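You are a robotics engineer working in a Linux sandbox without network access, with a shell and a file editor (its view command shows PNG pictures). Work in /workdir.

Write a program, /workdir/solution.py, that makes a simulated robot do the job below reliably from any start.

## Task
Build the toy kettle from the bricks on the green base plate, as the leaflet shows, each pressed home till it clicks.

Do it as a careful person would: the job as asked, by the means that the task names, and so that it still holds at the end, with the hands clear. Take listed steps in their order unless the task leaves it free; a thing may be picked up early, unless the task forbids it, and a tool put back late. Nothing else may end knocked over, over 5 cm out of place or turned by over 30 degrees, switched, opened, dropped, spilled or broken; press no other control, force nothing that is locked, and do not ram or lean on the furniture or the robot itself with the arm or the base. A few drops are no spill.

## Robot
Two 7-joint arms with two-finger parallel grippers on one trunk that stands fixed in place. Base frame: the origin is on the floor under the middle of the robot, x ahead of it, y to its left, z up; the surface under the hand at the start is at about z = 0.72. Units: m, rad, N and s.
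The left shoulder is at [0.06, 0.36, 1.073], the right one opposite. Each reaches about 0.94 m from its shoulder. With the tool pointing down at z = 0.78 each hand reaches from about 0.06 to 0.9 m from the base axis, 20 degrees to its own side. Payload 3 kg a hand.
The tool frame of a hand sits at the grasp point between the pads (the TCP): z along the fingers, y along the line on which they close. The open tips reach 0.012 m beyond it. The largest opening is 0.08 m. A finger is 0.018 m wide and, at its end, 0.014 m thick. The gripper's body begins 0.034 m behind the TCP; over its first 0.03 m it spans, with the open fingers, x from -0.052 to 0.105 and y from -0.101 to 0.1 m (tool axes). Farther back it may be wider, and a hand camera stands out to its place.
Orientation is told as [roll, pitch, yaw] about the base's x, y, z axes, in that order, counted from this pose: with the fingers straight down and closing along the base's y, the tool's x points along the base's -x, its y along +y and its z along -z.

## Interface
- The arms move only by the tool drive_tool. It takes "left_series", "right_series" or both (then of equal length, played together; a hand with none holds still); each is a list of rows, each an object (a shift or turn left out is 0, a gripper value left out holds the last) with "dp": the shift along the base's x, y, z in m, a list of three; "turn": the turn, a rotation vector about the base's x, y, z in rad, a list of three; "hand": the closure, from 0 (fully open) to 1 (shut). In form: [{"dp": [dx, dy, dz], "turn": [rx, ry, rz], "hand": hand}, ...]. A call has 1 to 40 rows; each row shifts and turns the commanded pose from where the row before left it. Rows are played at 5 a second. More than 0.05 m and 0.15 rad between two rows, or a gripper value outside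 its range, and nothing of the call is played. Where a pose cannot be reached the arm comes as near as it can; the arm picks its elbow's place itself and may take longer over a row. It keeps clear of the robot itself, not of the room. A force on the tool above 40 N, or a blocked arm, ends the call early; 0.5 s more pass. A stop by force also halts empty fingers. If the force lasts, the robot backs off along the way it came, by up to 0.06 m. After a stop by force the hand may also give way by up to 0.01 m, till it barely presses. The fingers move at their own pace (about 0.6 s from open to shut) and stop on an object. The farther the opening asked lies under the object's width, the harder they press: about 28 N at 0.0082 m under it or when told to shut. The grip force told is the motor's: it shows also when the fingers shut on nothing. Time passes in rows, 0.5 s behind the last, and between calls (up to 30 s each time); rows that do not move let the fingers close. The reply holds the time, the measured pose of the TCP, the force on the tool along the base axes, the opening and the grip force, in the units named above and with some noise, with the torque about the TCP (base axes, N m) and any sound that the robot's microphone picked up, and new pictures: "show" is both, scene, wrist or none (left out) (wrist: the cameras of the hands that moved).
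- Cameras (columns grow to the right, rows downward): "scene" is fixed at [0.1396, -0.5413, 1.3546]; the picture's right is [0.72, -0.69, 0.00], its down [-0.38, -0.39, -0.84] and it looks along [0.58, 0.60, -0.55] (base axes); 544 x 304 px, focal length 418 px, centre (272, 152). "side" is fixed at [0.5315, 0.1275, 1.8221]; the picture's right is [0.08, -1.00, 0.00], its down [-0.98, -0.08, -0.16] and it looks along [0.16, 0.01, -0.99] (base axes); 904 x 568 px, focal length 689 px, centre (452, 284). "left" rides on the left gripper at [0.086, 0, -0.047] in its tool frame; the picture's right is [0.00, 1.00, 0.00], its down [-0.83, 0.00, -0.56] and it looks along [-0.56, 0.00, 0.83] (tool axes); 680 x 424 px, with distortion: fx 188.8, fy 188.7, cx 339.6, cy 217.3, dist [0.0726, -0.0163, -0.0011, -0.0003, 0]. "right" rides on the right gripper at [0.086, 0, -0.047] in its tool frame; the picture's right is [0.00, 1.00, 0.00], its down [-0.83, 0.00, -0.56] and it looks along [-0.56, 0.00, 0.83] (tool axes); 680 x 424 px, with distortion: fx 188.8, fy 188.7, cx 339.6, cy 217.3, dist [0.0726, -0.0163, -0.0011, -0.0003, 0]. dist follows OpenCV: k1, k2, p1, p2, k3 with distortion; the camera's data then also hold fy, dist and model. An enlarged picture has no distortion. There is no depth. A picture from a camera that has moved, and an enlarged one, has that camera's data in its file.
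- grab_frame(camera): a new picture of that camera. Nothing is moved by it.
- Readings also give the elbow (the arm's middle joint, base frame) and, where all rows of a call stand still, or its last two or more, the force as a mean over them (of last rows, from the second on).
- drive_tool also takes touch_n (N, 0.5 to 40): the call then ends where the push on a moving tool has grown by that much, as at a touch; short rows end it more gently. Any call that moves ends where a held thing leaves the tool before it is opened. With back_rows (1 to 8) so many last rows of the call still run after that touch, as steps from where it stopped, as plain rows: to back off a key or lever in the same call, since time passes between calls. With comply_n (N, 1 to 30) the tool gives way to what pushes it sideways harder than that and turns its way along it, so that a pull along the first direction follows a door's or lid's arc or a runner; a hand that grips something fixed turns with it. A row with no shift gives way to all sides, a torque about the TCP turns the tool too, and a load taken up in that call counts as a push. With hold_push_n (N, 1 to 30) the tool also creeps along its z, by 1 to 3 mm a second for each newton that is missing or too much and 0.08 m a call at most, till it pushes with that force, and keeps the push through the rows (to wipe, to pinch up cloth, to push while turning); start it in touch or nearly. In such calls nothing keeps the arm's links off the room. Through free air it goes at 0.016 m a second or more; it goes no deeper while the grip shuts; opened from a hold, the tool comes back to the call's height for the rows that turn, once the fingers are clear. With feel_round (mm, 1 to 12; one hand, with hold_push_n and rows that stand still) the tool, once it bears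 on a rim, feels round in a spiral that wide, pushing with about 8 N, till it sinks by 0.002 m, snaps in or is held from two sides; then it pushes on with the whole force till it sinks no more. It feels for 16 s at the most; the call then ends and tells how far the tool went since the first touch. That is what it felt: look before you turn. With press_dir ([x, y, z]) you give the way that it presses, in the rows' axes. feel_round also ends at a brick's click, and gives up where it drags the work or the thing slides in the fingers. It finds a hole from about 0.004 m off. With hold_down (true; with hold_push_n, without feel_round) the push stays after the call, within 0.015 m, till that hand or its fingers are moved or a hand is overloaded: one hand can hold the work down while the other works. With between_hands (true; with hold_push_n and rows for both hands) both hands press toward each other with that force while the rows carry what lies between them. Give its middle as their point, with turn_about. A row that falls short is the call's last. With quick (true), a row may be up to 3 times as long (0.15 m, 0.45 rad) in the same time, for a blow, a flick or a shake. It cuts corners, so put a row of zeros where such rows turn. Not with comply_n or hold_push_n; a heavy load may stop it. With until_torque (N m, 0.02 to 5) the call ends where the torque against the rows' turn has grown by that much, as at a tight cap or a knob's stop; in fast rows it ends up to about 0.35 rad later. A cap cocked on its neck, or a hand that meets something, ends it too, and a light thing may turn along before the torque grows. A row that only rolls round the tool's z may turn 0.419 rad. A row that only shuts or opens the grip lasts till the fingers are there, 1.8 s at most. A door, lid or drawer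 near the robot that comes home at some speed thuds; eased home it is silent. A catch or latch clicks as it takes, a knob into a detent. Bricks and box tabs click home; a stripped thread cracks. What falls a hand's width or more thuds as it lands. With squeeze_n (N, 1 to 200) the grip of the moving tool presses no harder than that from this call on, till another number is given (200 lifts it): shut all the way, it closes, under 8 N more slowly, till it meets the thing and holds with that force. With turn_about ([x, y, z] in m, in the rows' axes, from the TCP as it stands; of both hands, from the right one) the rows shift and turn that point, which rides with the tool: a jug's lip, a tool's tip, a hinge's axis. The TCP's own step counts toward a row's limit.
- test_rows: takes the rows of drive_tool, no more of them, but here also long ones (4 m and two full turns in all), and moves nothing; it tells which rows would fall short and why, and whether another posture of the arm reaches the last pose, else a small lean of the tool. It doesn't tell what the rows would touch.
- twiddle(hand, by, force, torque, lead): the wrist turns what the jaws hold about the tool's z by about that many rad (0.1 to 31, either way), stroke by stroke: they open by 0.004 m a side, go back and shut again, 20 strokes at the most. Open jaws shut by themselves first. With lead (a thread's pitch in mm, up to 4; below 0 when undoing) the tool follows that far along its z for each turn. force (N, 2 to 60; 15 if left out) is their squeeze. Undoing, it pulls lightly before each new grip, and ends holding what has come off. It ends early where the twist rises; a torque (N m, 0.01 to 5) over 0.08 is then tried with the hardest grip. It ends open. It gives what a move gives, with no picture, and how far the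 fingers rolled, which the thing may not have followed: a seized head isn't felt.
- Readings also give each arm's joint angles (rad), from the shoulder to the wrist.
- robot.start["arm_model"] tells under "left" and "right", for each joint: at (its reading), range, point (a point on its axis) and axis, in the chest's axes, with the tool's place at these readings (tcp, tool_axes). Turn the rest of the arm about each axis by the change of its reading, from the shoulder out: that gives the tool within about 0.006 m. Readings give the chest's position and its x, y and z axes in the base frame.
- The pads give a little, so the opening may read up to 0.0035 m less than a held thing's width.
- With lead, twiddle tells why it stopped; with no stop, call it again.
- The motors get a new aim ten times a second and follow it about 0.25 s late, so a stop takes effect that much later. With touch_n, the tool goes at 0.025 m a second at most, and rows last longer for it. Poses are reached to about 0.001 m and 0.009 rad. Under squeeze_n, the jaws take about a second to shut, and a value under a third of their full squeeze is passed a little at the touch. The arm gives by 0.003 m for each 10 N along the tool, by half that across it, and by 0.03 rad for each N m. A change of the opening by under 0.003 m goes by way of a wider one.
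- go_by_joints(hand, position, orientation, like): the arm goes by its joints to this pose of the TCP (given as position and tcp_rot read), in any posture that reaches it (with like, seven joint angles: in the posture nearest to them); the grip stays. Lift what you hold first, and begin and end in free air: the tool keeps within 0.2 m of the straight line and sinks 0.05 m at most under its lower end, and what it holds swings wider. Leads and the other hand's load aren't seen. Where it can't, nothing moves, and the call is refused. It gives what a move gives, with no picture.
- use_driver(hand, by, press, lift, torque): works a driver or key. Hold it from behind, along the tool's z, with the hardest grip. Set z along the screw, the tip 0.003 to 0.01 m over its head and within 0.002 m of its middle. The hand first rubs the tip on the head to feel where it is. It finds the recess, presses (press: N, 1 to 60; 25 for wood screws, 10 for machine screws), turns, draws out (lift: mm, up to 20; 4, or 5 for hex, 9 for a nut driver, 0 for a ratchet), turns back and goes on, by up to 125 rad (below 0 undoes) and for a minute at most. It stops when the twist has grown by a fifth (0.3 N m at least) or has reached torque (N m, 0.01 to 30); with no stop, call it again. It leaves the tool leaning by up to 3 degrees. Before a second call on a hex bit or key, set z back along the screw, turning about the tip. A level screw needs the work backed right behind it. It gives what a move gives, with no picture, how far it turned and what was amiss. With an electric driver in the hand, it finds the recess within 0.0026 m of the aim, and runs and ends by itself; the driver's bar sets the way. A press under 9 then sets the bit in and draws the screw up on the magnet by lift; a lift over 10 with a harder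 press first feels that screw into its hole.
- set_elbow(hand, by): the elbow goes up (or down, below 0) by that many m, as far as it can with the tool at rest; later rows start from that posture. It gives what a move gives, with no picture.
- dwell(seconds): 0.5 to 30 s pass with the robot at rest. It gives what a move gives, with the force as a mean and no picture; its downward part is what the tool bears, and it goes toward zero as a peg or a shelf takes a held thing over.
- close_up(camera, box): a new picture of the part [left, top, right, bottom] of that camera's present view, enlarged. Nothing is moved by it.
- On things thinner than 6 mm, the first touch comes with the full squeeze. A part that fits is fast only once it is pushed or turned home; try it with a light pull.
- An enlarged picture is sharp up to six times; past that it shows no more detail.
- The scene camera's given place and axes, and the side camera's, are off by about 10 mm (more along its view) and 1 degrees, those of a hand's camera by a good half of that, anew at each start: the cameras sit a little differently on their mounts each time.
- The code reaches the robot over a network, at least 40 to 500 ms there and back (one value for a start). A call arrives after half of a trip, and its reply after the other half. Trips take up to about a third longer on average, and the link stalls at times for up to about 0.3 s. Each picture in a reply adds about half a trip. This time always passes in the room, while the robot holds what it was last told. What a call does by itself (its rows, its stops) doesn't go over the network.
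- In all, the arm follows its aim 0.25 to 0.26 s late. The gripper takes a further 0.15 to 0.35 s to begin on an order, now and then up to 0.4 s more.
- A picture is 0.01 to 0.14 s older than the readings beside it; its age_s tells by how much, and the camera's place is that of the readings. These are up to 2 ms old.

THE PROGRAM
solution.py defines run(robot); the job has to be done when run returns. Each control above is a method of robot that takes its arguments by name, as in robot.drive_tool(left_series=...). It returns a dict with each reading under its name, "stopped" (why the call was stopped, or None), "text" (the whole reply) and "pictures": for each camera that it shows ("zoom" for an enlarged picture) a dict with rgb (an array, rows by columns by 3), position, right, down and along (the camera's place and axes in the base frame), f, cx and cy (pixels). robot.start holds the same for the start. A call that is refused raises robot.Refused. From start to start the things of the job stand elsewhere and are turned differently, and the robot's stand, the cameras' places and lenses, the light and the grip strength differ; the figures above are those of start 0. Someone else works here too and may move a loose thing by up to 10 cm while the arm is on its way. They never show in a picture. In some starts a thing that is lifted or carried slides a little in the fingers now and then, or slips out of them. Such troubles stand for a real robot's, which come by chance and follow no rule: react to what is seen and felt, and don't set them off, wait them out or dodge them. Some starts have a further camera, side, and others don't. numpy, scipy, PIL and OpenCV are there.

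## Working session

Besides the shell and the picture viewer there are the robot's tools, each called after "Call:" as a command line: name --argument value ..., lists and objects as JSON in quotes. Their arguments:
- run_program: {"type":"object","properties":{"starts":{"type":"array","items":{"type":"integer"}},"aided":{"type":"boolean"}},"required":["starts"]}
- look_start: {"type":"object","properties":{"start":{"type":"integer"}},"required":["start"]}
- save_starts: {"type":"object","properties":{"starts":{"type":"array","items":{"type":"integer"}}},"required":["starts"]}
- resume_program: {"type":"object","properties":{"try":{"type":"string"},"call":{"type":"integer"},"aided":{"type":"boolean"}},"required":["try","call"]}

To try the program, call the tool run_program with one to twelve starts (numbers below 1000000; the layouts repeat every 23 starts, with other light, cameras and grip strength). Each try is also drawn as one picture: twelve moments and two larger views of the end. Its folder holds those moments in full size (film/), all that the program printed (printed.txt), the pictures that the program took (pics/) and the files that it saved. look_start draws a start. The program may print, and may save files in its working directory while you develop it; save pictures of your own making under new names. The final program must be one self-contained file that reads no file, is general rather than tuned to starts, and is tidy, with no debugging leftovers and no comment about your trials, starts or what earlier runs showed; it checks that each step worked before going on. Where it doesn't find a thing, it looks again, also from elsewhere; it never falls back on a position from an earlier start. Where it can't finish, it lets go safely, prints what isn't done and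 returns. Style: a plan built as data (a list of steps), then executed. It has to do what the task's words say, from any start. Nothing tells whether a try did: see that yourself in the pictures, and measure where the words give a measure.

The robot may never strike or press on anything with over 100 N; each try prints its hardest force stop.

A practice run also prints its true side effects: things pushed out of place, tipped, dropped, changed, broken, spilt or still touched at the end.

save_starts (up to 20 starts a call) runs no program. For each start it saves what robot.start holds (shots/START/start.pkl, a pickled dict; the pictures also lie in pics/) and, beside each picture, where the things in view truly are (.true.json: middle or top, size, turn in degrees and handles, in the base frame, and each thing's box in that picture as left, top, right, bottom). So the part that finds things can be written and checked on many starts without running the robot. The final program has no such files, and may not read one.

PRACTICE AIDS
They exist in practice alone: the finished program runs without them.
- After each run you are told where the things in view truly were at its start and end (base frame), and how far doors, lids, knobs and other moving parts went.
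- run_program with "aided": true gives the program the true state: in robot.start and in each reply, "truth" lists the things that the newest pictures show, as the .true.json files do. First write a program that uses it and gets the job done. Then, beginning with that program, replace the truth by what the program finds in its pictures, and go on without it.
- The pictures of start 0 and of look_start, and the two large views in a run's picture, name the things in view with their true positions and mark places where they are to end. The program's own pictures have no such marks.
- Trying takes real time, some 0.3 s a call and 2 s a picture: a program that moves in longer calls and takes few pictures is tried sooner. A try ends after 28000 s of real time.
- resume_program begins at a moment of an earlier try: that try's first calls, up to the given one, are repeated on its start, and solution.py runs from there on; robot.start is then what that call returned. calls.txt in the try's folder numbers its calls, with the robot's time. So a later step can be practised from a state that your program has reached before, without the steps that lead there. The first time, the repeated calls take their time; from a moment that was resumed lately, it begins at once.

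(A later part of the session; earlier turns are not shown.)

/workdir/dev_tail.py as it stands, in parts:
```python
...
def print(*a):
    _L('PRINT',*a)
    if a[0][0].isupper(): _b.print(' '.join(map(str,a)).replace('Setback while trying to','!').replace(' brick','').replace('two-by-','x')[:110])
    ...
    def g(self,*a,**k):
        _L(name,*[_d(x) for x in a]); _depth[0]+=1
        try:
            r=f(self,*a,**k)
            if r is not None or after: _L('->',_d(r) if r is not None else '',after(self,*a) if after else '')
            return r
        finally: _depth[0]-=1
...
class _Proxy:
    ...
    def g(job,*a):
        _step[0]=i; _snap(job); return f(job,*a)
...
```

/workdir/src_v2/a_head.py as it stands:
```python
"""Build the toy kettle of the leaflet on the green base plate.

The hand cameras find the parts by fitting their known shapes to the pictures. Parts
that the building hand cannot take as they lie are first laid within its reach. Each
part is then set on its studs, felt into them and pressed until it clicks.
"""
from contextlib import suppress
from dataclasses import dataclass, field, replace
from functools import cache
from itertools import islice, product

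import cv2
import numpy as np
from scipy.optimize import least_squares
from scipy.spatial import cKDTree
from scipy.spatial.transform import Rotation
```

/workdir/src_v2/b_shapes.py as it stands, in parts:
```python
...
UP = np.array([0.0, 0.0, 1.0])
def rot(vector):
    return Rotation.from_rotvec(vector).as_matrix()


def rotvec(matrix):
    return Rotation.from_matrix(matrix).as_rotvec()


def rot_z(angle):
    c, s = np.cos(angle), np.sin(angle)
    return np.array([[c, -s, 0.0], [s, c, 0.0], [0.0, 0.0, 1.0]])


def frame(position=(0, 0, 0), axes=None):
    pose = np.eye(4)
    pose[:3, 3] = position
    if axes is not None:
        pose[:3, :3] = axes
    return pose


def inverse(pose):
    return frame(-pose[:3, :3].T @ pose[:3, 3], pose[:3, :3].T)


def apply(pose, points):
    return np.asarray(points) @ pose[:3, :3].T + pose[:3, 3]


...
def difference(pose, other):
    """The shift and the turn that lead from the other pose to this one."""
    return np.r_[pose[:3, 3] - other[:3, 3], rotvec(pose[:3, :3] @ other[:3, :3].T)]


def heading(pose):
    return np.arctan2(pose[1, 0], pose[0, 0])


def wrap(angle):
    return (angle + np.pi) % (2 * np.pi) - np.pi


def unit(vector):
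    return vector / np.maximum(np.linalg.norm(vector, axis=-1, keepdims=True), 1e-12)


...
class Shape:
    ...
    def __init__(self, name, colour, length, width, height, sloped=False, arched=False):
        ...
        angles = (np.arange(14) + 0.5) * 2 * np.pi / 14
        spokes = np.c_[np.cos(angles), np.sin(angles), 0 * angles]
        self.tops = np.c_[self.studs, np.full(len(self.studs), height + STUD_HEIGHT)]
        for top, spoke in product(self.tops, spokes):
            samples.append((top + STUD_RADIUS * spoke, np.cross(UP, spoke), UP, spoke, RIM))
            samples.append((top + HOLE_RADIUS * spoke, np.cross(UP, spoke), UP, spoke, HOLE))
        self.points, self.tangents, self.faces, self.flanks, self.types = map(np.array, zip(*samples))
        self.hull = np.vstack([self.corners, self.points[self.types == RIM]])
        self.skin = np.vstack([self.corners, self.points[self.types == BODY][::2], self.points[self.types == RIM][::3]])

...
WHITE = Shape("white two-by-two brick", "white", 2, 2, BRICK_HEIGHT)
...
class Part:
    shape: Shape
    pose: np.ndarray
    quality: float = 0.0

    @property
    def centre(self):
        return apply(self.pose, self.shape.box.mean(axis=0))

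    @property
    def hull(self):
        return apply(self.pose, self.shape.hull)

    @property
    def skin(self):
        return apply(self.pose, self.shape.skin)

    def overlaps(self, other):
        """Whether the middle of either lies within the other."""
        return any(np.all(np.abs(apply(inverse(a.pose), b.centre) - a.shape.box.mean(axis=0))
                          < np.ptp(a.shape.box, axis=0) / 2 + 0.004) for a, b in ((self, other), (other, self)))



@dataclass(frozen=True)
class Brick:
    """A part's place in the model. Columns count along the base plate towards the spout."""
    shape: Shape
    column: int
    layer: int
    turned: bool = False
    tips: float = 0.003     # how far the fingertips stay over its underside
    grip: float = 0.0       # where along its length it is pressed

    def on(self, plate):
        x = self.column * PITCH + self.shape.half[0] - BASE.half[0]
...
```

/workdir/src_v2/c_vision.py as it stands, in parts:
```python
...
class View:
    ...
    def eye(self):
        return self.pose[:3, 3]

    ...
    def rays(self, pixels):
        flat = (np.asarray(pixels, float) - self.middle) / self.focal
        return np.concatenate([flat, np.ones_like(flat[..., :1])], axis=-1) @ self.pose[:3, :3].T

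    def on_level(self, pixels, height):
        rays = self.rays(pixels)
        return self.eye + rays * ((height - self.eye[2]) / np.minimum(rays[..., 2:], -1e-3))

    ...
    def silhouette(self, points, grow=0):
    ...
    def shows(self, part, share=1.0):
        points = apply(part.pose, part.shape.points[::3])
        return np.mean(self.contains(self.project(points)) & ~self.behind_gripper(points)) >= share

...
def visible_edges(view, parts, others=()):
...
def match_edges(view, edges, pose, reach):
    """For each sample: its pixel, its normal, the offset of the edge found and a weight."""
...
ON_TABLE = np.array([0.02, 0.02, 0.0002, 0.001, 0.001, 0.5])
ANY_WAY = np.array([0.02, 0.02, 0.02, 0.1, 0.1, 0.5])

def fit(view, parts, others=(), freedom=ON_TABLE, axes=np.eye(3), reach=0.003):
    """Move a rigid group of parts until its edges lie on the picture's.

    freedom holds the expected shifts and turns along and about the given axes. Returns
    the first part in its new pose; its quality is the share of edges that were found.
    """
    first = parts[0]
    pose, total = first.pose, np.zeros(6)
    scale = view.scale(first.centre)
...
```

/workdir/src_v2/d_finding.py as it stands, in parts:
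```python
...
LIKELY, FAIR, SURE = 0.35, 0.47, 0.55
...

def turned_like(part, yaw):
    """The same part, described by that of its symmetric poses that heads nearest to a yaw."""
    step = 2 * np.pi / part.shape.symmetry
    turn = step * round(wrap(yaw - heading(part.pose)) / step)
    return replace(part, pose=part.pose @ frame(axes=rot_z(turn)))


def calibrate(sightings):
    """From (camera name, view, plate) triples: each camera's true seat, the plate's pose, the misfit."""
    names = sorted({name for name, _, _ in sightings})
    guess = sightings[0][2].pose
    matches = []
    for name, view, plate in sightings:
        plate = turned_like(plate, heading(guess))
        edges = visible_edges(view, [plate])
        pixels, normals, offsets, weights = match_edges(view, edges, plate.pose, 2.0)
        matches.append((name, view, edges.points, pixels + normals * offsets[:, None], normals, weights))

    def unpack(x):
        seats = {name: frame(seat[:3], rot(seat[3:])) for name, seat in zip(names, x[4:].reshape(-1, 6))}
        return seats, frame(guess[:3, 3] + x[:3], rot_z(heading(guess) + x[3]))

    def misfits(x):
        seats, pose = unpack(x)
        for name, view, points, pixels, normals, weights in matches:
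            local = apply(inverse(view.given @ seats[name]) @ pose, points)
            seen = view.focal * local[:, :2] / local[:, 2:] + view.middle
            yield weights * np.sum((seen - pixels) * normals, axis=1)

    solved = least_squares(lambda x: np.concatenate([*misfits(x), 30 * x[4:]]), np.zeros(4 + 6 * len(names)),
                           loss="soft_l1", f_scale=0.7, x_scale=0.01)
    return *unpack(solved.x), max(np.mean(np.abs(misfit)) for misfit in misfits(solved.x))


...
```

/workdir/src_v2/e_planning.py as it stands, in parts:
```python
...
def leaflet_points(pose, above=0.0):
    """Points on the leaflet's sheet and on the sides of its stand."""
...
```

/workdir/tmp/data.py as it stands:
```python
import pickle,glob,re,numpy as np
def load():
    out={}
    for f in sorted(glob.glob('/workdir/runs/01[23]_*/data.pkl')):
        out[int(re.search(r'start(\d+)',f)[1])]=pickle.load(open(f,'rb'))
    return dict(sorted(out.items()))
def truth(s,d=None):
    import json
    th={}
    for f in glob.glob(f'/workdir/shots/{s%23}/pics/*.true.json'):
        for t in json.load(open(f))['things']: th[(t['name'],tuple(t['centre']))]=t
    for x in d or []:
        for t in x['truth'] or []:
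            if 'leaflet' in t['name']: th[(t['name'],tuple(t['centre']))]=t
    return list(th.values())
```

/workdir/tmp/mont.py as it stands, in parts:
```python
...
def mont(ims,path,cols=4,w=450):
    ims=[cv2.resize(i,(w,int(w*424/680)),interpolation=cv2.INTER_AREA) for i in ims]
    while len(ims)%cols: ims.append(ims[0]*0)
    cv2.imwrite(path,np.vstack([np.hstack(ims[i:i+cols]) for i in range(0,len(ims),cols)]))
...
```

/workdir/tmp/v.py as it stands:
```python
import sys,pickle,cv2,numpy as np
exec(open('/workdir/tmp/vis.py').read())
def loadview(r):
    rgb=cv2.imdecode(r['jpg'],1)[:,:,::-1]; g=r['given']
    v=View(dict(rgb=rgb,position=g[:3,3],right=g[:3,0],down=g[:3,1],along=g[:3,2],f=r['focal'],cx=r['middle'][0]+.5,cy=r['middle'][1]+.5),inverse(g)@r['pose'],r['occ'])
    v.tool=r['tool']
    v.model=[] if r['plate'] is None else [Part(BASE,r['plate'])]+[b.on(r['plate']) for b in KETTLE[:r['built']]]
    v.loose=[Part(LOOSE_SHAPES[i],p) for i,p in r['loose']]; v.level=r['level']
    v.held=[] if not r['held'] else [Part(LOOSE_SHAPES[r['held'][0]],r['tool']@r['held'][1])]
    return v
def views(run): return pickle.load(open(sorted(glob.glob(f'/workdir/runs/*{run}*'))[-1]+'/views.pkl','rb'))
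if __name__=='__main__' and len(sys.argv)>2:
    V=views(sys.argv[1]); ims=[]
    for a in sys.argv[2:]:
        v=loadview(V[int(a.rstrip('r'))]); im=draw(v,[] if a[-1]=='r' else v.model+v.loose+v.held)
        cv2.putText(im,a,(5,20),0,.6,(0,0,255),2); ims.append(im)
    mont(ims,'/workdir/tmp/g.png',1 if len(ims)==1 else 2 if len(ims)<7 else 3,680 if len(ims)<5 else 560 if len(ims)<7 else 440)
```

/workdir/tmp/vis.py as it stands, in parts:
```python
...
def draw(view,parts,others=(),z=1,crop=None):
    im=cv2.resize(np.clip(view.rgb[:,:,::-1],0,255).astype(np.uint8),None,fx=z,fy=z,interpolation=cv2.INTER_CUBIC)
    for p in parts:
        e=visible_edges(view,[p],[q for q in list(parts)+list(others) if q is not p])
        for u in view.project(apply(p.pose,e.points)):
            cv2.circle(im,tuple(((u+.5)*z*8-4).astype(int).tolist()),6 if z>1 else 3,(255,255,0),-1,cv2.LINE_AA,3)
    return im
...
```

```bash
cd /workdir && cat src/g_job.py
```

```text
# ---------------------------------------------------------------------------- the job

TRIES = 6
WIGGLE = 0.0025
AS_GRIPPED = np.array([0.01, 0.0005, 0.0002, 0.005, 0.005, 0.005])
SLID = np.array([0.01, 0.0005, 0.005, 0.005, 0.2, 0.005])
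ON_STUDS = np.array([0.001, 0.001, 0.005, 0.001, 0.001, 0.02])
CALIBRATION_VIEWS = {"left": [(20, 0, 0), (-40, 20, 0), (-90, 0, 0), (-135, 0, 0), (-70, -15, -20)],
                     "right": [(40, 0, 0), (100, 0, 0)]}
LOOKOUTS = {"left": [(0.68, 0.30, 0), (0.72, 0.40, -90), (0.68, 0.12, 0), (0.74, 0.22, 80)],
            "right": [(0.68, -0.12, 0), (0.70, -0.26, 90), (0.68, -0.32, 0), (0.70, -0.10, -60)]}
SEARCH_OFFSETS = np.array([(0, 0), (0, 0), (1, 0), (-1, 0), (0, 1), (0, -1), (1, 1), (-1, -1), (1, -1), (-1, 1)]) * 0.0008


def patch_of_table(x, y, level, half_x, half_y):
    return np.array([(x + a * half_x, y + b * half_y, level) for a, b in product((-1, 1), repeat=2)])


class Job:
    def __init__(self, robot):
        self.link = Link(robot)
        self.left, self.right = self.hands = Hand(self.link, "left"), Hand(self.link, "right")
        self.table = Table(self.left.arm, self.right.arm)
        self.home = None
        self.clicks_due = 0

    # ------------------------------------------------------------------------ getting about

    def rest_pose(self, hand):
        return tool_pose([0.66, 0.39 * hand.arm.sign, self.table.level + 0.22], 0)

    def travel(self, hand, goal, opening=None):
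        other = self.right if hand is self.left else self.left
        if np.linalg.norm(other.pose[:3, 3] - self.rest_pose(other)[:3, 3]) > 0.03:
            self.move(other, self.rest_pose(other))
        if abs(hand.elbow_error) > ELBOW_PLAY and not hand.held and hand.reaching_out:
            hand.rise(max(self.table.level + 0.16 - hand.aim[2, 3], 0.0))
            hand.tuck_elbow()
        self.move(hand, goal, opening)

    def move(self, hand, goal, opening=None):
        opening = None if hand.held else opening
        widest = max(hand.opening, opening or 0.0)
        first, *rest = self.table.route(hand.arm, hand.aim, goal, widest, hand.held)
        if first[2, 3] > hand.aim[2, 3] + 0.002 and opening is not None:
            hand.follow([first])
        hand.follow([first, *rest], opening)

    def lookout(self, hand, number):
        x, y, yaw = LOOKOUTS[hand.side][number]
        self.travel(hand, tool_pose([x, y, self.table.level + 0.25], np.radians(yaw)), WIDEST)
        return hand.look(patch_of_table(0.76, y, self.table.level, 0.2, 0.25))

    # ------------------------------------------------------------------------ looking

    def sight_plate(self):
        """The base plate as seen from the first lookout that shows it."""
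        for number, hand in product(range(4), self.hands):
            plate = find_plate(self.lookout(hand, number), self.table.level, self.table.built, FAIR)
            if plate:
                return plate
        raise Setback("the base plate is nowhere to be seen")

    def calibrate_cameras(self):
        table = self.table
        plate, sightings = self.sight_plate(), []
        plate.pose[2, 3] = table.level
        for hand in self.hands:
            for angles in CALIBRATION_VIEWS[hand.side]:
                self.travel(hand, hand.facing(plate.centre, 0.24, *np.radians(angles)))
                view = hand.look(plate.hull, 0.025)
                seen = find_plate(view, table.level, least=0.7)
                if seen:
                    sightings.append((hand.side, view, seen))
        sides = [side for side, _, _ in sightings]
        if sides.count("left") < 4 or "right" not in sides:
            raise Setback("too few good views of the base plate")
        seats, pose, misfit = calibrate(sightings)
        if misfit > 0.9:
            raise Setback("the views of the base plate disagree")
        for hand in self.hands:
            hand.seat = seats[hand.side]
        table.level = pose[2, 3]
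        table.plate = self.home = turned_like(Part(BASE, pose), -np.pi / 2).pose

    def locate_leaflet(self):
        table = self.table
        for ahead, apart in ((0.68, 0.15), (0.62, 0.10), (0.66, 0.22)):
            views = []
            for hand in self.hands[::-1]:
                y = table.plate[1, 3] + hand.arm.sign * apart
                self.travel(hand, tool_pose([ahead, y, table.level + 0.24], 0, np.radians(-30)), WIDEST)
                views.append(hand.look(patch_of_table(1.05, table.plate[1, 3], table.level + 0.05, 0.2, 0.3), 0.05))
            table.leaflet = find_leaflet(views, table.level, Part(BASE, table.plate))
            if table.leaflet is not None:
                table.fixed = leaflet_points(table.leaflet)
                table.edge = find_table_edge(self.lookout(self.left, 0), table.level)
                return
        raise Setback("the leaflet is nowhere to be seen")

    def parts_in(self, view, least=SURE):
        table = self.table
        return find_parts(view, table.level, table.model, [leaflet_points(table.leaflet, 0.03)], table.loose, least)

    def inspect(self, hand, points, margin):
        """Look closely at a place, and bring the list of loose parts up to date with what is there."""
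        table = self.table
        view = hand.look(points, margin)
        found = self.parts_in(view)
        unseen = [part for part in table.loose if not any(part.overlaps(other) for other in found)
                  and not (view.shows(part) and view.share(part) < 0.2)]
        wanted = [brick.shape for brick in table.wanted]
        table.loose = []
        for part in found + unseen:
            if part.shape in wanted:
                wanted.remove(part.shape)
                table.loose.append(part)
        return [part for part in found if part in table.loose]

    def survey(self, hands=None):
        """Look from one place after another until all loose parts are known."""
        table = self.table

        def complete():
            return len(table.loose) == len(table.wanted)

        for number, thorough in ((0, False), (0, True), (1, True), (2, True), (3, True)):
            for hand in hands or self.hands:
                if complete():
                    return
                for hint in self.parts_in(self.lookout(hand, number), LIKELY):
                    if not any(hint.shape is part.shape and hint.overlaps(part) for part in table.loose):
                        self.inspect(hand, hint.hull, 0.03)
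                middle = LOOKOUTS[hand.side][number][1]
                for x, y in product((0.84, 0.74, 0.64), middle + np.array([0, -0.13, 0.13])):
                    if thorough and not complete():
                        self.inspect(hand, patch_of_table(x, y, table.level + 0.01, 0.07, 0.085), 0.0)
        if not complete():
            raise Setback("some loose parts are nowhere to be seen")

    def measure_model(self, view, others=(), doubtful=None):
        """Take the model's pose from a view, which has to show it close to where it was expected."""
        table = self.table
        others, bricks = [*others, *table.loose], [brick for brick in table.built if brick is not doubtful]
        seen = fit(view, model(table.plate, bricks), others, reach=0.004)
        studs_aside = (seen.pose @ frame([x, y, 0]) for x, y in ((PITCH, 0), (-PITCH, 0), (0, PITCH), (0, -PITCH)))
        print("model", round(seen.quality, 2))
        if seen.quality < FAIR or any(fit(view, model(pose, bricks), others).quality > seen.quality + 0.03
                                      for pose in studs_aside):
            raise Setback("the model is not where it was")
        table.plate = frame([*seen.pose[:2, 3], table.level], rot_z(heading(seen.pose)))

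    def check_model(self, hand):
        view = hand.look(np.vstack([part.hull for part in self.table.model]))
        self.measure_model(view, [Part(hand.held.shape, view.tool @ hand.held.pose)] if hand.held else [])

    def refind_model(self):
        """Find the model anew, wherever it has got to. Returns its shift."""
        table, hand = self.table, self.left
        before = seen = Part(BASE, table.plate)
        for _ in range(3):
            self.travel(hand, hand.facing(seen.centre, 0.24, heading(turned_like(seen, -np.pi / 2).pose)))
            seen = find_plate(hand.look(seen.hull, 0.06), table.level, table.built, FAIR)
            if seen:
                pose = seen.pose if table.built else turned_like(seen, -np.pi / 2).pose
                table.plate = frame([*pose[:2, 3], table.level], rot_z(heading(pose)))
                self.check_model(hand)
                return table.plate[:3, 3] - before.pose[:3, 3]
            seen = self.sight_plate()
        raise Setback("the model cannot be made out")

    # ------------------------------------------------------------------------ handling

    def take(self, hand, part, grip):
        table = self.table
        self.travel(hand, shifted(part.pose @ grip.before, HOVER * UP), grip.opening)
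        found = [seen for seen in self.inspect(hand, part.hull, 0.035) if seen.shape is part.shape and seen.overlaps(part)]
        if not found:
            table.loose = [other for other in table.loose if other is not part]
            raise Setback(f"the {part.shape.name} is not where it was")
        pose = turned_like(found[0], heading(part.pose)).pose
        tool = frame([*pose[:2, 3], table.level], rot_z(heading(pose))) @ grip.before
        if (abs(wrap(heading(pose) - heading(part.pose))) > 0.2 or hand.arm.posture(tool)[0] < 0.002
                or gripper_gap(tool, grip.opening, table.obstacles(found[0])) < 0.001):
            raise Setback(f"the {part.shape.name} lies otherwise than it seemed")
        above = part.shape.box[1, 2] + 0.004
        hand.follow([shifted(tool, above * UP)])
        if hand.lower(above, 5.0, 0.004):
            if hand.pose[2, 3] > tool[2, 3] + 0.004:
                raise Setback(f"the fingers landed on something at the {part.shape.name}")
            hand.rise(0.001)
        hand.set_fingers(0.0)
        table.loose.remove(found[0])
        if not grip.width - 0.005 < hand.opening < grip.width + 0.004:
            raise Setback(f"the fingers missed the {part.shape.name}")
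        miss = apply(inverse(hand.pose), tool[:3, 3]) * [1, 0, 1]
        hand.held = Part(part.shape, frame(miss) @ inverse(grip.after))

    def lay(self, hand, place):
        """Lay the held part on the table."""
        shape, tool = hand.held.shape, place @ inverse(hand.held.pose)
        self.travel(hand, shifted(tool, 0.034 * UP))
        self.inspect(hand, apply(place, shape.hull), 0.02)
        if footprint_gap(Part(shape, place), self.table.loose) < 0.004:
            raise Setback("the place for the part is no longer free")
        hand.lower(0.034 + 0.004, 3.0, 0.003)
        hand.let_go()
        laid = Part(shape, place)
        self.table.loose.append(laid)
        if not any(seen.shape is shape and seen.overlaps(laid) for seen in self.inspect(hand, laid.hull, 0.035)):
            self.table.loose = [part for part in self.table.loose if part is not laid]
            raise Setback(f"the {shape.name} is not where it was laid")

    def slide_plate(self, goal):
        """Slide the model over the table under the fingertips."""
        table, hand = self.table, self.left
        for _ in range(3):
            shift = goal[:3, 3] - table.plate[:3, 3]
            if np.linalg.norm(shift) < 0.012:
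                return
            touch = next(filter(None, (table.sliding_touch(share * shift) for share in (1, 0.85, 0.7, 0.5))), None)
            if not touch:
                raise Setback("there is no place to touch the model")
            on_plate = inverse(table.plate) @ touch[0]
            self.travel(hand, shifted(touch[0], HOVER * UP), touch[1])
            self.check_model(hand)
            tool = table.plate @ on_plate
            while not hand.arm.reaches(shifted(tool, shift), 0.008):
                shift = 0.9 * shift
            hand.follow([shifted(tool, 0.008 * UP)])
            if not hand.lower(0.014, 3.0):
                raise Setback("the fingertips missed the model")
            pushed = shifted(hand.aim, -0.003 * UP)
            hand.play([pushed, *hand.arm.between(pushed, shifted(pushed, shift), 0.005, 0.1)])
            table.plate = shifted(table.plate, (hand.pose[:3, 3] - tool[:3, 3]) * [1, 1, 0])
            hand.rise(HOVER)
            self.refind_model()

    def make_ready(self):
        """Lay parts within easy reach, and draw the plate in where it lies too far out."""
        table = self.table
        for _ in range(3 * len(table.wanted) + 3):
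            self.survey()
            relays = ((part, table.relay(part, brick)) for part, brick in table.awkward())
            part, relay = next(((part, relay) for part, relay in relays if relay), (None, None))
            if not relay:
                break
            arm, grip, place = relay
            hand = self.left if arm is table.builder else self.right
            self.take(hand, part, grip)
            self.lay(hand, place)
        if table.plate_way():
            if min(footprint_gap(part, table.plate_way()[1:]) for part in table.loose) < 0.002:
                raise Setback("parts lie in the way of the base plate")
            self.slide_plate(table.working_place())

    # ------------------------------------------------------------------------ building

    def measure_load(self, view):
        """See how the part sits in the fingers; it may have slid there."""
        hand = self.left

        def fitted(x, z, pitch, freedom):
            pose = view.tool @ frame([x, 0, z], rot([0, pitch, 0])) @ hand.held.pose
            return fit(view, [Part(hand.held.shape, pose)], self.table.model, freedom, view.tool[:3, :3], 0.002)

        seen, slid = fitted(0, 0, 0, AS_GRIPPED), [fitted(0, 0, 0, SLID)]
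        if max(seen.quality, slid[0].quality) < 0.7:
            slid += [fitted(*slide, SLID) for slide in product(np.arange(-3, 4) * 0.004, (0, 0.004, 0.008), (-0.2, 0, 0.2))]
        seen = max([seen, *slid], key=lambda part: part.quality + 0.07 * (part is seen))
        if seen.quality < SURE:
            raise Setback(f"the {seen.shape.name} is not as it should be in the fingers")
        hand.held = replace(seen, pose=inverse(view.tool) @ seen.pose)
        return seen

    def look_at_load(self, brick):
        hand = self.left
        load = Part(brick.shape, hand.pose @ hand.held.pose)
        return hand.look(np.vstack([load.hull, brick.on(self.table.plate).hull]), 0.018)

    def aim_at_studs(self, brick):
        view = self.look_at_load(brick)
        self.measure_model(view, [self.measure_load(view)])

    def model_hangs(self, brick):
        """After a small lift: whether the model came along. If not, the aim is taken anew."""
        table, view = self.table, self.look_at_load(brick)
        load = self.measure_load(view)
        lift = load.pose[:3, 3] - brick.on(table.plate).pose[:3, 3] - ENGAGED * UP
        seen = max((fit(view, model(shifted(table.plate, share * lift), table.built), [load], ANY_WAY, reach=0.004)
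                    for share in (0, 1)), key=lambda part: part.quality)
        if seen.quality < SURE or brick.on(seen.pose).pose[2, 3] - brick.on(table.plate).pose[2, 3] > lift[2] / 2:
            return True
        self.measure_model(view, [load])
        return False

    def seat(self, brick):
        """Bring the held part on to its studs, and press it down as far as the grip allows."""
        table, hand = self.table, self.left
        beside = [other for other in table.built if other.layer == brick.layer
                  and footprint_gap(brick.on(table.plate), [other.on(table.plate)]) < 0.002]
        away = sum(np.sign(brick.column - other.column) for other in beside) * 0.0025
        above = max([other.shape.height for other in beside], default=0.0) + STUD_HEIGHT + 0.006
        top = max(part.hull[:, 2].max() for part in table.model) - brick.on(table.plate).pose[2, 3]

        def tool(height, along=0.0, across=0.0):
            place = shifted(brick.on(table.plate).pose, table.plate[:3, :3] @ [along, across, height])
            return place @ inverse(hand.held.pose)

        self.travel(hand, tool(top + 0.024, away))
        self.aim_at_studs(brick)
        hand.follow([tool(above, away)])
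        self.aim_at_studs(brick)
        if beside:
            hand.follow([tool(above, away)])
            if hand.lower(above - STUD_HEIGHT - 0.003, 3.0, 0.004):
                raise Setback(f"the {brick.shape.name} met something on its way down")
        for along, across in SEARCH_OFFSETS:
            hand.follow([tool(STUD_HEIGHT + 0.0015, along, across)])
            height = hand.press(20.0, 0.0015, tool(0)[2, 3], WIGGLE)
            print("seat", brick.shape.name, self.clicked, round(height * 1e3, 2))
            if self.clicked or height < ENGAGED / 2:
                return
            hand.follow([tool(STUD_HEIGHT + 0.005)])
            if self.model_hangs(brick):
                hand.lower(0.012, 5.0)
                return
        raise Setback(f"the {brick.shape.name} does not find its studs")

    @property
    def clicked(self):
        return self.link.clicks >= self.clicks_due

    def over(self, brick, height, along=0.0):
        """The tool with its tips at a height over a brick's place."""
        return brick.on(self.table.plate).pose @ tool_pose([brick.grip + along, 0, height + TIP], np.pi * brick.turned)

    def stands_proud(self, brick):
        """Whether a brick that was set is seen higher than its place."""
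        table, hand = self.table, self.left
        self.travel(hand, self.over(brick, brick.tips + HOVER))
        view = hand.look(np.vstack([part.hull for part in table.model]))
        self.measure_model(view, [brick.on(table.plate)], brick)
        place = brick.on(table.plate)
        seen = max((fit(view, [replace(place, pose=shifted(place.pose, z * UP))], table.model[:-1], ON_STUDS, reach=0.002)
                    for z in (0, ENGAGED)), key=lambda part: part.quality)
        off = seen.pose[:3, 3] - place.pose[:3, 3]
        print("stands", brick.shape.name, round(seen.quality, 2), off * 1e3)
        if seen.quality < FAIR or np.linalg.norm(off[:2]) > 0.002:
            table.built.remove(brick)
            raise Setback(f"the {brick.shape.name} is not in its place")
        return off[2] > ENGAGED / 2

    def press_home(self, brick):
        """Press a part that sits on its studs with the closed fingertips, here and there, until it clicks."""
        hand, top = self.left, brick.shape.box[1, 2]
        end = np.clip(brick.shape.half[0] - PITCH, 0.0, 2 * PITCH)
        for along in (0.0, -end, end, 0.0):
            hand.follow([self.over(brick, top + 0.012, along)], 0.0)
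            hand.follow([self.over(brick, top + 0.005, along)])
            height = hand.press(37.0 if end > PITCH else 25.0, 0.002, self.over(brick, top)[2, 3])
            print("home", brick.shape.name, self.clicked, round(height * 1e3, 2))
            hand.rise(0.012)
            if self.clicked and height < ENGAGED / 2:
                return

    def build(self, brick):
        table, hand = self.table, self.left
        if brick not in table.built:
            self.make_ready()
            pick = table.direct_pick(brick, table.loose, table.plate)
            if not pick:
                raise Setback(f"the {brick.shape.name} cannot be reached")
            self.take(hand, *pick)
            self.clicks_due = max(self.link.clicks, len(table.built)) + 1
            self.seat(brick)
            table.built.append(brick)
            hand.let_go()
        if self.stands_proud(brick) or not self.clicked:
            self.press_home(brick)
            if self.stands_proud(brick) or not self.clicked:
                raise Setback(f"the {brick.shape.name} does not click home")

    def put_plate_back(self):
        if np.linalg.norm(self.home[:2, 3] - self.table.plate[:2, 3]) > 0.03:
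            self.slide_plate(self.home)

    def withdraw(self):
        for hand in self.hands:
            self.move(hand, self.rest_pose(hand), WIDEST)

    # ------------------------------------------------------------------------ after a setback

    def recover(self):
        """Get clear, see where the model is, and lay down what is held."""
        table = self.table
        for hand in self.hands:
            if hand.pose[2, 3] < table.level + 0.12:
                hand.rise(HOVER) if hand.held else hand.let_go()
        if table.plate is not None:
            jump = self.refind_model()
            if np.linalg.norm(jump) > 0.03:
                self.home = shifted(self.home, jump)
        for hand in self.hands:
            if hand.held:
                self.lay(hand, table.parking(hand.arm, hand.aim, hand.held, hand.opening))

    def give_up(self):
        with suppress(Setback):
            self.recover()
        for hand in self.hands:
            with suppress(Setback):
                if hand.held:
                    hand.lower(hand.pose[2, 3] - self.table.level, 3.0, 0.004)
                    hand.let_go()
                self.move(hand, self.rest_pose(hand), WIDEST)


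PLAN = [
    ("calibrate the hand cameras on the base plate", Job.calibrate_cameras, ()),
    ("locate the leaflet", Job.locate_leaflet, ()),
    ("find the loose parts", Job.survey, ()),
    ("bring the parts and the plate within reach", Job.make_ready, ()),
    *((f"set the {brick.shape.name} at column {brick.column + 1}", Job.build, (brick,)) for brick in KETTLE),
    ("slide the model back to where the plate lay", Job.put_plate_back, ()),
    ("take the hands away", Job.withdraw, ()),
]


def run(robot):
    job = Job(robot)
    for number, (name, action, arguments) in enumerate(PLAN):
        for attempt in range(TRIES):
            try:
                if attempt:
                    job.recover()
                action(job, *arguments)
                break
            except Setback as setback:
                print(f"Setback while trying to {name}: {setback}")
        else:
            job.give_up()
            print("Not done:", "; ".join(name for name, _, _ in PLAN[number:]))
            return
    print("The kettle is built.")
```

```bash
cd /workdir && cat tmp/vis.py | head -40; ls runs | tail -15; python - <<'P'
import re
def sub(path, old, new, count=1):
    s=open(path).read()
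    assert s.count(old)>=1, (path, old)
    assert count!=1 or s.count(old)==1, (path, old, s.count(old))
    open(path,'w').write(s.replace(old,new))
open('/workdir/tmp/ed.py','w').write('''
def sub(path, old, new, count=1):
    path='/workdir/src/'+path if '/' not in path else path
    s=open(path).read()
    assert s.count(old)>=1, (path, old)
    assert count!=1 or s.count(old)==1, (path, old, s.count(old))
    open(path,'w').write(s.replace(old,new))
def between(path, start, end, new):
    path='/workdir/src/'+path if '/' not in path else path
    s=open(path).read(); i=s.index(start); j=s.index(end,i) if end else len(s)
    open(path,'w').write(s[:i]+new+s[j:])
''')
P
W=170 ./L 026_start58 | grep -n -A22 "take.*two-by-eig" | sed -n 1,50p
```

```text
import sys; sys.path.insert(0,'/workdir/tmp')
from data import *; from mont import mont
import glob,time
np.set_printoptions(suppress=True,linewidth=200,precision=2)
for f in sorted(glob.glob('/workdir/src/*.py')): exec(compile(open(f).read(),f,'exec'))
def shape_of(n):
    for k,s in (('base',BASE),('six',RED_SIX),('eight',RED_EIGHT),('white',WHITE),('slope',SLOPE),('yellow',YELLOW),('one-by',POST),('arch',ARCH)):
        if k in n: return s
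def true_part(t):
    s=shape_of(t['name'])
    return Part(s,frame([*t['centre'][:2],t['foot_top_z'][0]],rot_z(np.radians(t['yaw']+(90 if s is POST else 0)))))
def draw(view,parts,others=(),z=1,crop=None):
    im=cv2.resize(np.clip(view.rgb[:,:,::-1],0,255).astype(np.uint8),None,fx=z,fy=z,interpolation=cv2.INTER_CUBIC)
    for p in parts:
        e=visible_edges(view,[p],[q for q in list(parts)+list(others) if q is not p])
        for u in view.project(apply(p.pose,e.points)):
            cv2.circle(im,tuple(((u+.5)*z*8-4).astype(int).tolist()),6 if z>1 else 3,(255,255,0),-1,cv2.LINE_AA,3)
    return im
R0=np.diag([-1.,1,-1])
def debias(D):
    for s in D:
        for h in ('left','right'):
            X=[x for x in D[s] if x['hand']==h]
            b=np.median([np.array(x['pic']['position'])-x['pos']-Rotation.from_euler('xyz',x['rpy']).as_matrix()@R0@[0.0858,0,-0.0473] for x in X],axis=0)
            for x in X: x['pic']['position']=np.array(x['pic']['position'])-b
    return D
def leaf_pts(t):
    y=np.radians(t['yaw']); P=frame([*t['centre'][:2],0.72],rot_z(y))
    return apply(P,[[sx*.21,yy,zz] for sx in(-1,1) for yy,zz in((-.0965+.017,0.03),(0.056,.265))])
025_start48
025_start49
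025_start51
026_start52
026_start53
026_start54
026_start55
026_start56
026_start57
026_start58
026_start59
026_start60
026_start61
026_start62
026_start63
205:#116 take left <red two-by-eig [884.89 330.42 719.53] 85.2 q0.86> <grip c6.0 [0. 0. 25.27] sw[-18. 0. 0.] y180 o48>
206-#117 . l 18 [886.1 329.1 799.] err [1.21 -1.32 -0.8] [0.4 -0.02 0.17] F [0.7, 0.5, -0.6] o46.9 
207-#117 inspect left .. 0.0350
208-#118 look left v42 f299
209-#118 -> [<red two-by-eig [884.86 329.16 719.57] 85.2 q0.90>] 
210-#119 . l 3 [885.7 329.9 772.2] err [0.84 0.74 -0.01] [-0.11 0.02 0.13] F [-0.7, 0.1, 0.5] o46.9 
211-#120 . l 7 {'touch_n': 5.0} [885.1 329.8 746.1] err [0.24 0.64 1.29] [-0.11 0.02 0.25] F [0.1, 1.1, 0.3] o46.9 
212-#121 . l 2 [885.1 329.6 746.1] err [0.24 0.44 1.29] [-0.18 -0.03 0.13] F [0.5, -0.5, -0.2] o30.2 
213-#121 lay left [808. 495. 719.53] 157.5
214-#122 . l 27 [807.5 495.8 770.3] err [-0.08 0.63 1.7] [0.33 -0.26 -0.13] F [-0.2, -0.6, 3.0] o29.9 
215-#122 inspect left .. 0.0200
216-#123 look left v43 f327
217-#123 -> [] 
218-#124 . l 13 {'touch_n': 3.0} [807.5 495.8 770.] err [-0.08 0.63 39.4] [0.14 -0.12 -0.13] F [-0.6, 0.3, -0.1] o29.8 stopped in row 2 (left hand): TOUCH; the commanded pose
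219-#125 . l 2 [807.3 494.9 769.8] err [-0.2 -0.9 -0.2] [-0.49 0.02 0.06] F [0.3, 0.4, 0.0] o39.9 
220-#126 . l 4 [808. 494.7 825.8] err [0.5 -1.1 0.8] [-0.35 0.21 0.11] F [0.2, -0.5, 0.1] o39.9 
221-#126 inspect left .. 0.0350
222-#127 look left v44 f356
223-#127 -> [] 
224-#127 PRINT Setback while trying to bring the parts and the plate within reach: the red two-by-eight brick is not where it was laid
225-#127 recover
226-#128 . l 2 [808.3 495.6 824.5] err [0.8 -0.2 -0.5] [-0.35 0.21 0.11] F [-0.2, 0.4, 0.5] o49.8 
227-#129 . l 4 [806.6 495.3 878.6] err [-0.9 -0.5 -1.4] [-0.35 0.21 0.11] F [0.4, -0.1, 0.0] o49.8 
```

```bash
cd /workdir && python tmp/v.py 026_start58 42 43 44 45
```

```text
(no output)
```

View /workdir/tmp/g.png

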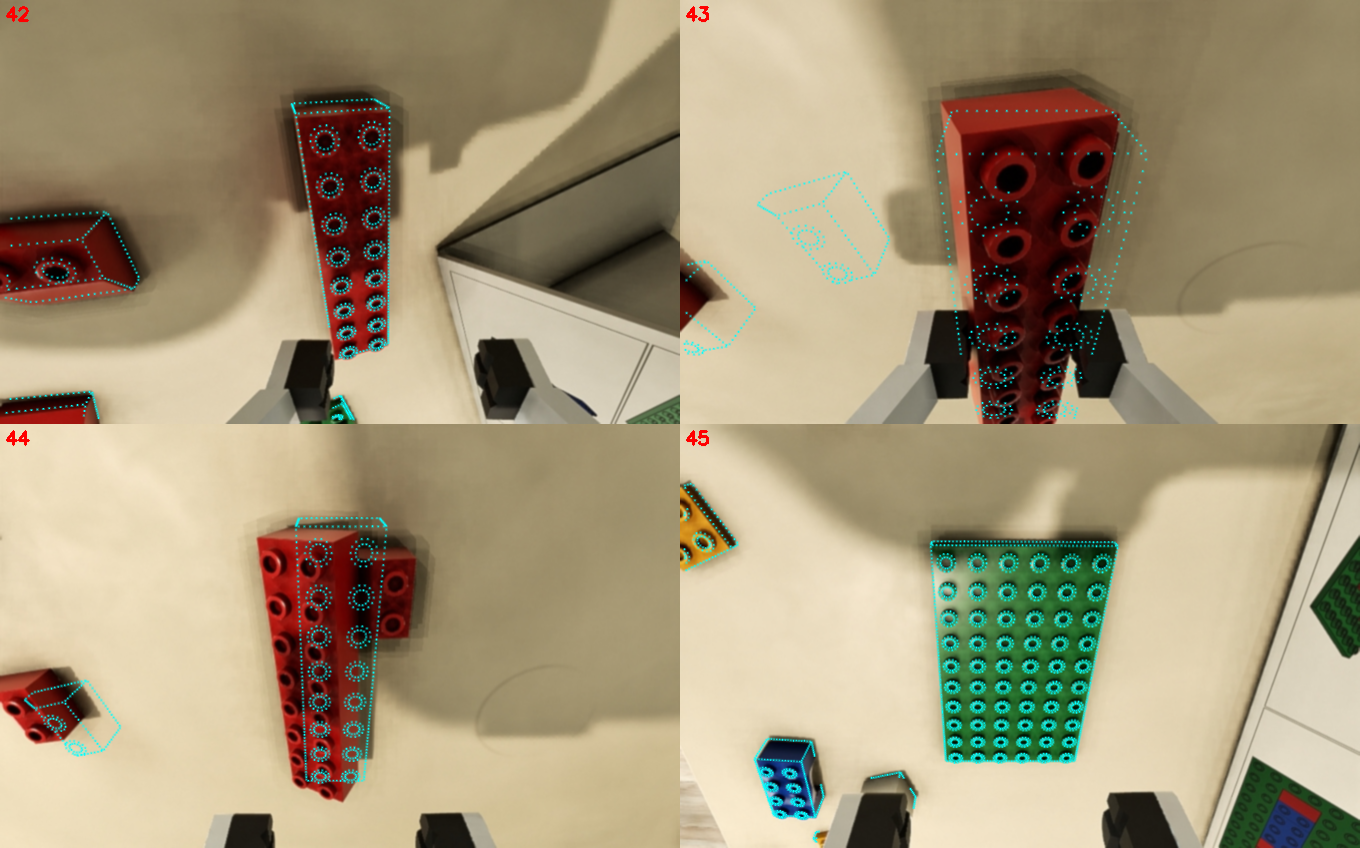

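```bash
cd /workdir && python - <<'P'
exec(open('tmp/ed.py').read())
# ---- shapes
sub('b_shapes.py','''    quality: float = 0.0

    @property
    def centre''','''    quality: float = 0.0        # the share of its edges that a fit found
    evidence: float = 0.0       # the edge samples found, less those missed
    stray: bool = False         # it does not simply stand on the table

    @property
    def centre''')
sub('b_shapes.py','''for a, b in ((self, other), (other, self)))



''','''for a, b in ((self, other), (other, self)))

    def enters(self, other, depth):
        """Whether it reaches that deep into the other's body."""
        points = apply(inverse(other.pose) @ self.pose, self.shape.points)
        return np.all(points @ other.shape.normals.T < other.shape.offsets - depth, axis=1).any()

    def turned_like(self, axes):
        """The same part, described by that of its symmetric poses that is nearest to these axes."""
        turns = (rot_z(2 * np.pi * turn / self.shape.symmetry) for turn in range(self.shape.symmetry))
        turn = max(turns, key=lambda turn: np.sum(self.pose[:3, :3] @ turn * axes))
        return replace(self, pose=self.pose @ frame(axes=turn))


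''')
sub('a_head.py','''def wrap(angle):''','''def angle_between(pose, other):
    return np.linalg.norm(difference(pose, other)[3:])


def levelled(pose, height):
    return frame([*pose[:2, 3], height], rot_z(heading(pose)))


def wrap(angle):''')

# ---- fit over several views
between('c_vision.py','def fit(view',None,'''def edge_pulls(view, edges, pose, pivot, reach):
    """For each sample: how its pixel moves with a shift and a turn, its offset, its weight and its play."""
    span = max(reach * view.scale(pivot), 2.0)
    _, normals, offsets, weights = match_edges(view, edges, pose, span)
    points = apply(pose, edges.points)
    local = apply(inverse(view.pose), points)
    pull = np.c_[normals, -np.sum(normals * local[:, :2], axis=1) / local[:, 2]]
    pull = (pull * view.focal / local[:, 2:]) @ view.pose[:3, :3].T
    return np.c_[pull, np.cross(points - pivot, pull)], offsets, weights, np.full(len(points), max(0.3 * span, 0.6))


def edges_found(view, edges, pose, pivot):
    tolerance = max(0.0004 * view.scale(pivot), 0.9)
    _, _, offsets, weights = match_edges(view, edges, pose, 2.5 * tolerance)
    return weights * (np.abs(offsets) < tolerance)


def fit(view, parts, others=(), freedom=ON_TABLE, axes=np.eye(3), reach=0.003, more_views=()):
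    """Move a rigid group of parts until its edges lie on the picture's, and return the first part so moved.

    freedom holds the expected shifts and turns along and about the given axes.
    """
    first = parts[0]
    pose, total = first.pose, np.zeros(6)
    basis = np.kron(np.eye(2), axes) * freedom
    for turn, share in enumerate((1, 1, 0.7, 0.7, 0.5, 0.35, 0.25, 0.25)):
        if turn % 3 == 0:
            moved = [replace(part, pose=pose @ inverse(first.pose) @ part.pose) for part in parts]
            sights = [(each, visible_edges(each, moved, others)) for each in (view, *more_views)]
            sights = [(each, edges) for each, edges in sights if len(edges.points) >= 20]
            if not sights:
                return replace(first, quality=0.0, evidence=0.0)
        pivot = apply(pose, first.shape.box.mean(axis=0))
        pulls = (edge_pulls(*sight, pose, pivot, reach * share) for sight in sights)
        jacobian, offsets, weights, play = map(np.concatenate, zip(*pulls))
        jacobian, step = jacobian @ basis, np.zeros(6)
        for _ in range(3):
            trust = weights / (1 + ((offsets - jacobian @ step) / play) ** 2) / 10
            step = np.linalg.solve(jacobian.T @ (trust[:, None] * jacobian) + np.eye(6),
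                                   jacobian.T @ (trust * offsets) - total)
        total += step
        twist = basis @ step
        pose = frame(pivot + twist[:3], rot(twist[3:])) @ frame(-pivot) @ pose
    found = np.concatenate([edges_found(*sight, pose, pivot) for sight in sights])
    return replace(first, pose=pose, quality=found.mean(), evidence=np.sum(2 * found - 1))
''')

# ---- finding
between('d_finding.py','def turned_like','def calibrate','''def unexplained(view, shape, known, screens):
    """Where a picture shows the colour of a shape although no known thing accounts for it."""
    scale = view.scale(view.on_level(view.size / 2, known[0].pose[2, 3]))
    mask = view.colours[shape.colour] > 0.5
    for points in (*screens, *(part.hull for part in known if part.shape.colour == shape.colour)):
        mask &= ~view.silhouette(points, int(0.001 * scale) + 1)
    if shape.colour == "white":
        mask &= np.any([view.silhouette(apply(part.pose, part.shape.corners)) for part in known], axis=0)
    speck = cv2.getStructuringElement(cv2.MORPH_ELLIPSE, (int((0.004 if shape is WHITE else 0.0015) * scale) * 2 + 1,) * 2)
    return cv2.morphologyEx(mask.astype(np.uint8), cv2.MORPH_OPEN, speck) > 0


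def touching_planes(view, shape, mask, known):
    """Planes through the eye that touch a patch, each with the trust that the part really ends there."""
    border = cv2.convexHull(cv2.findNonZero(mask.astype(np.uint8)))[:, 0]
    margin = int(0.003 * view.scale(view.on_level(border.mean(axis=0), known[0].pose[2, 3])))
    trust = np.zeros(mask.shape)
    trust[margin:-margin, margin:-margin] = 1.0
    if shape.colour == "white":
        table = cv2.erode((~np.any([view.silhouette(part.hull) for part in known], axis=0)).astype(np.uint8), None)
        trust[cv2.dilate(table, np.ones((2 * margin + 3,) * 2, np.uint8)) > 0] = 0.003
    for part in known[1:]:
        behind = view.silhouette(part.hull, margin)
        trust[behind] = np.minimum(trust[behind], 0.003 if part.shape.colour == shape.colour else 0.1)
    for angle in np.arange(16) * np.pi / 8:
        way = np.array([np.cos(angle), np.sin(angle)])
        pixel = border[np.argmax(border @ way)]
        normal = unit(np.cross(*view.rays([pixel + [-way[1], way[0]], pixel])))
        yield normal, normal @ view.eye, trust[pixel[1], pixel[0]]


def poses_between(shape, planes, level, turns):
    """For each turn: the misfit and the position with which the shape best fills the room between some planes."""
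    normals, offsets, trust = map(np.array, zip(*planes))
    reached = np.ones(len(normals) + 1) - np.eye(len(normals) + 1)[-1]
    normals, offsets, trust = np.vstack([normals, -UP]), np.r_[offsets, -level], np.r_[trust, 3.0]
    turned = (normals @ turns).astype(np.float32)
    room = offsets - reduce(np.maximum, (turned @ point for point in shape.extremes.astype(np.float32)))
    weights = np.tile(np.minimum(trust, reached) + 0.01, (len(turns), 1))
    squares = (normals[:, :, None] * normals[:, None]).reshape(-1, 9)
    for _ in range(8):
        positions = np.linalg.solve((weights @ squares).reshape(-1, 3, 3), ((weights * room) @ normals)[..., None])[..., 0]
        beyond = positions @ normals.T - room
        weights = np.where(beyond > 0, trust, reached) / np.hypot(1, beyond / 0.002) + 1e-4
    return np.sum(weights * beyond ** 2, axis=1), positions


def find_stray(views, shape, around, level, known, screens):
    """A part that lies in any way near some points: first by its outlines in several views, then by its edges."""
    planes = []
    for view in views:
        mask = unexplained(view, shape, known, screens) & view.silhouette(around)
        if mask.any():
            planes.append(list(touching_planes(view, shape, mask, known)))
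    if len(planes) < 2:
        return None
    planes = sum(planes, [])
    turns = Rotation.random(20000, random_state=0).as_matrix()
    upright = [rot_z(yaw) for yaw in np.radians(np.arange(0, 360, 3))]
    for count in (600, 1500):
        misfits, positions = poses_between(shape, planes, level, turns)
        best = np.argsort(misfits * (1.5 - 0.5 * turns[:, 2, 2] ** 3))[:count]
        guesses = [Part(shape, frame(positions[i], turns[i]), stray=True) for i in best]
        nudges = rot(np.random.default_rng(0).normal(0, 0.05, (20 * count, 3)))
        turns = np.concatenate([nudges @ np.repeat(turns[best], 20, axis=0), upright])
    tried = []
    for guess in guesses:
        if len(tried) < 24 and not any(guess.enters(part, 0.003) for part in known) and all(
                angle_between(guess.turned_like(other.pose[:3, :3]).pose, other.pose) > 0.2 for other in tried):
            tried.append(guess)
    fits = [fit(views[0], [guess], known, ANY_WAY, reach=0.005, more_views=views[1:]) for guess in tried]
    fits = [fit(views[0], [part], known, ANY_WAY, more_views=views[1:])
            for part in sorted(fits, key=lambda part: -part.quality)[:5]]
    fits = [part for part in fits if part.quality >= FAIR and not any(part.enters(other, 0.002) for other in known)]
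    return max(fits, key=lambda part: part.quality, default=None)


''')
sub('d_finding.py','plate = turned_like(plate, heading(guess))','plate = plate.turned_like(guess[:3, :3])')
sub('d_finding.py','''        if part.quality >= least and view.shows(part, 0.9) and view.share(part) > 0.35 \\
                and not any(part.overlaps(other) for other in found):
            found.append(part)''','''        if (part.quality >= least and view.shows(part, 0.9) and view.share(part) > 0.35
                and not any(part.overlaps(other) for other in found)
                and not any(part.enters(other, 0.002) for other in others)):
            found.append(part if part.stray else replace(part, pose=levelled(part.pose, level)))''')
sub('b_shapes.py','''        self.skin = ''','''        self.extremes = np.vstack([self.corners, self.hull[ConvexHull(self.hull).vertices][::2]])
        self.skin = ''')
sub('a_head.py','from scipy.spatial import cKDTree','from scipy.spatial import ConvexHull, cKDTree')
sub('a_head.py','from functools import cache','from functools import cache, reduce')
P
cat > tmp/t20.py <<'P'
exec(open('/workdir/tmp/v.py').read().split("if __name__")[0])
import sys
run=sys.argv[1]; shape=eval(sys.argv[2]); idx=list(map(int,sys.argv[3:]))
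V=views(run); vs=[loadview(V[i]) for i in idx]
st=pickle.load(open(sorted(glob.glob(f'/workdir/runs/*{run}*'))[-1]+'/states.pkl','rb')); leaf=list(st.values())[-1]['table']['leaflet']
known=vs[-1].model+vs[-1].loose; c=known[0].centre
around=c+np.array(list(product((-.1,.1),(-.12,.12),(0,.08))))
t=time.time(); p=find_stray(vs,shape,around,vs[0].level,known,[leaflet_points(leaf,0.03)]); print(time.time()-t)
if p: print(p.pose[:3,3]*1e3,np.degrees(rotvec(p.pose[:3,:3])),p.quality,p.evidence)
ims=[]
for v in vs:
    im=draw(v,[p] if p else [],known); m=unexplained(v,shape,known,[leaflet_points(leaf,0.03)])
    cv2.drawContours(im,cv2.findContours(m.astype(np.uint8),cv2.RETR_LIST,1)[0],-1,(255,0,255),1); ims.append(im)
mont(ims,'/workdir/tmp/g.png',2,600)
P
W=150 ./L 026_start59 | grep -A1 -E "look|PRINT" | grep -E "look|PRINT" | sed -n 28,42p;  W=150 ./L 026_start62 | grep -E "look|PRINT" | sed -n 55,72p
```

```text
#67 look right v27 f346
#69 look right v28 f554
#73 PRINT Setback while trying to bring the parts and the plate within reach: the part slipped out of the fingers
#78 look left v29 f394
#79 look left v30 f650
#79 PRINT model 0.82
#81 look left v31 f300
#82 look left v32 f1152
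#85 look right v33 f288
#86 look right v34 f1132
#89 look left v35 f298
#90 look left v36 f1154
#91 look left v37 f1134
#92 look left v38 f1146
#93 look left v39 f1131
#124 look left v52 f646
#129 look left v53 f800
#133 look left v54 f646
#135 look left v55 f365
#139 PRINT Setback while trying to set the red two-by-six brick at column 2: the part slipped out of the fingers
#143 look left v56 f387
#144 look left v57 f640
#144 PRINT model 0.71
#146 look left v58 f288
#147 look left v59 f1154
#150 look right v60 f300
#151 look right v61 f1138
#154 look left v62 f292
#155 look left v63 f1138
#156 look left v64 f1129
#157 look left v65 f1131
#158 look left v66 f1146
#159 look left v67 f1068Traceback (most recent call last):
  File "<stdin>", line 31, in <module>
  File "<string>", line 5, in sub
AssertionError: ('/workdir/src/a_head.py', 'def wrap(angle):')
```

```bash
cd /workdir && d=$(ls -td /tmp/bash_jobs.*/* | sed -n 2p); ls $d; grep -l "def touching_planes" /tmp/bash_jobs.*/*/* 2>/dev/null | head
```

```text
L
all.txt
build.sh
collect.py
dev.py
dev_tail.py
exp.py
last.sh
pics
runs
shots
solution.py
src
src_v1
src_v2
start0
tmp
```

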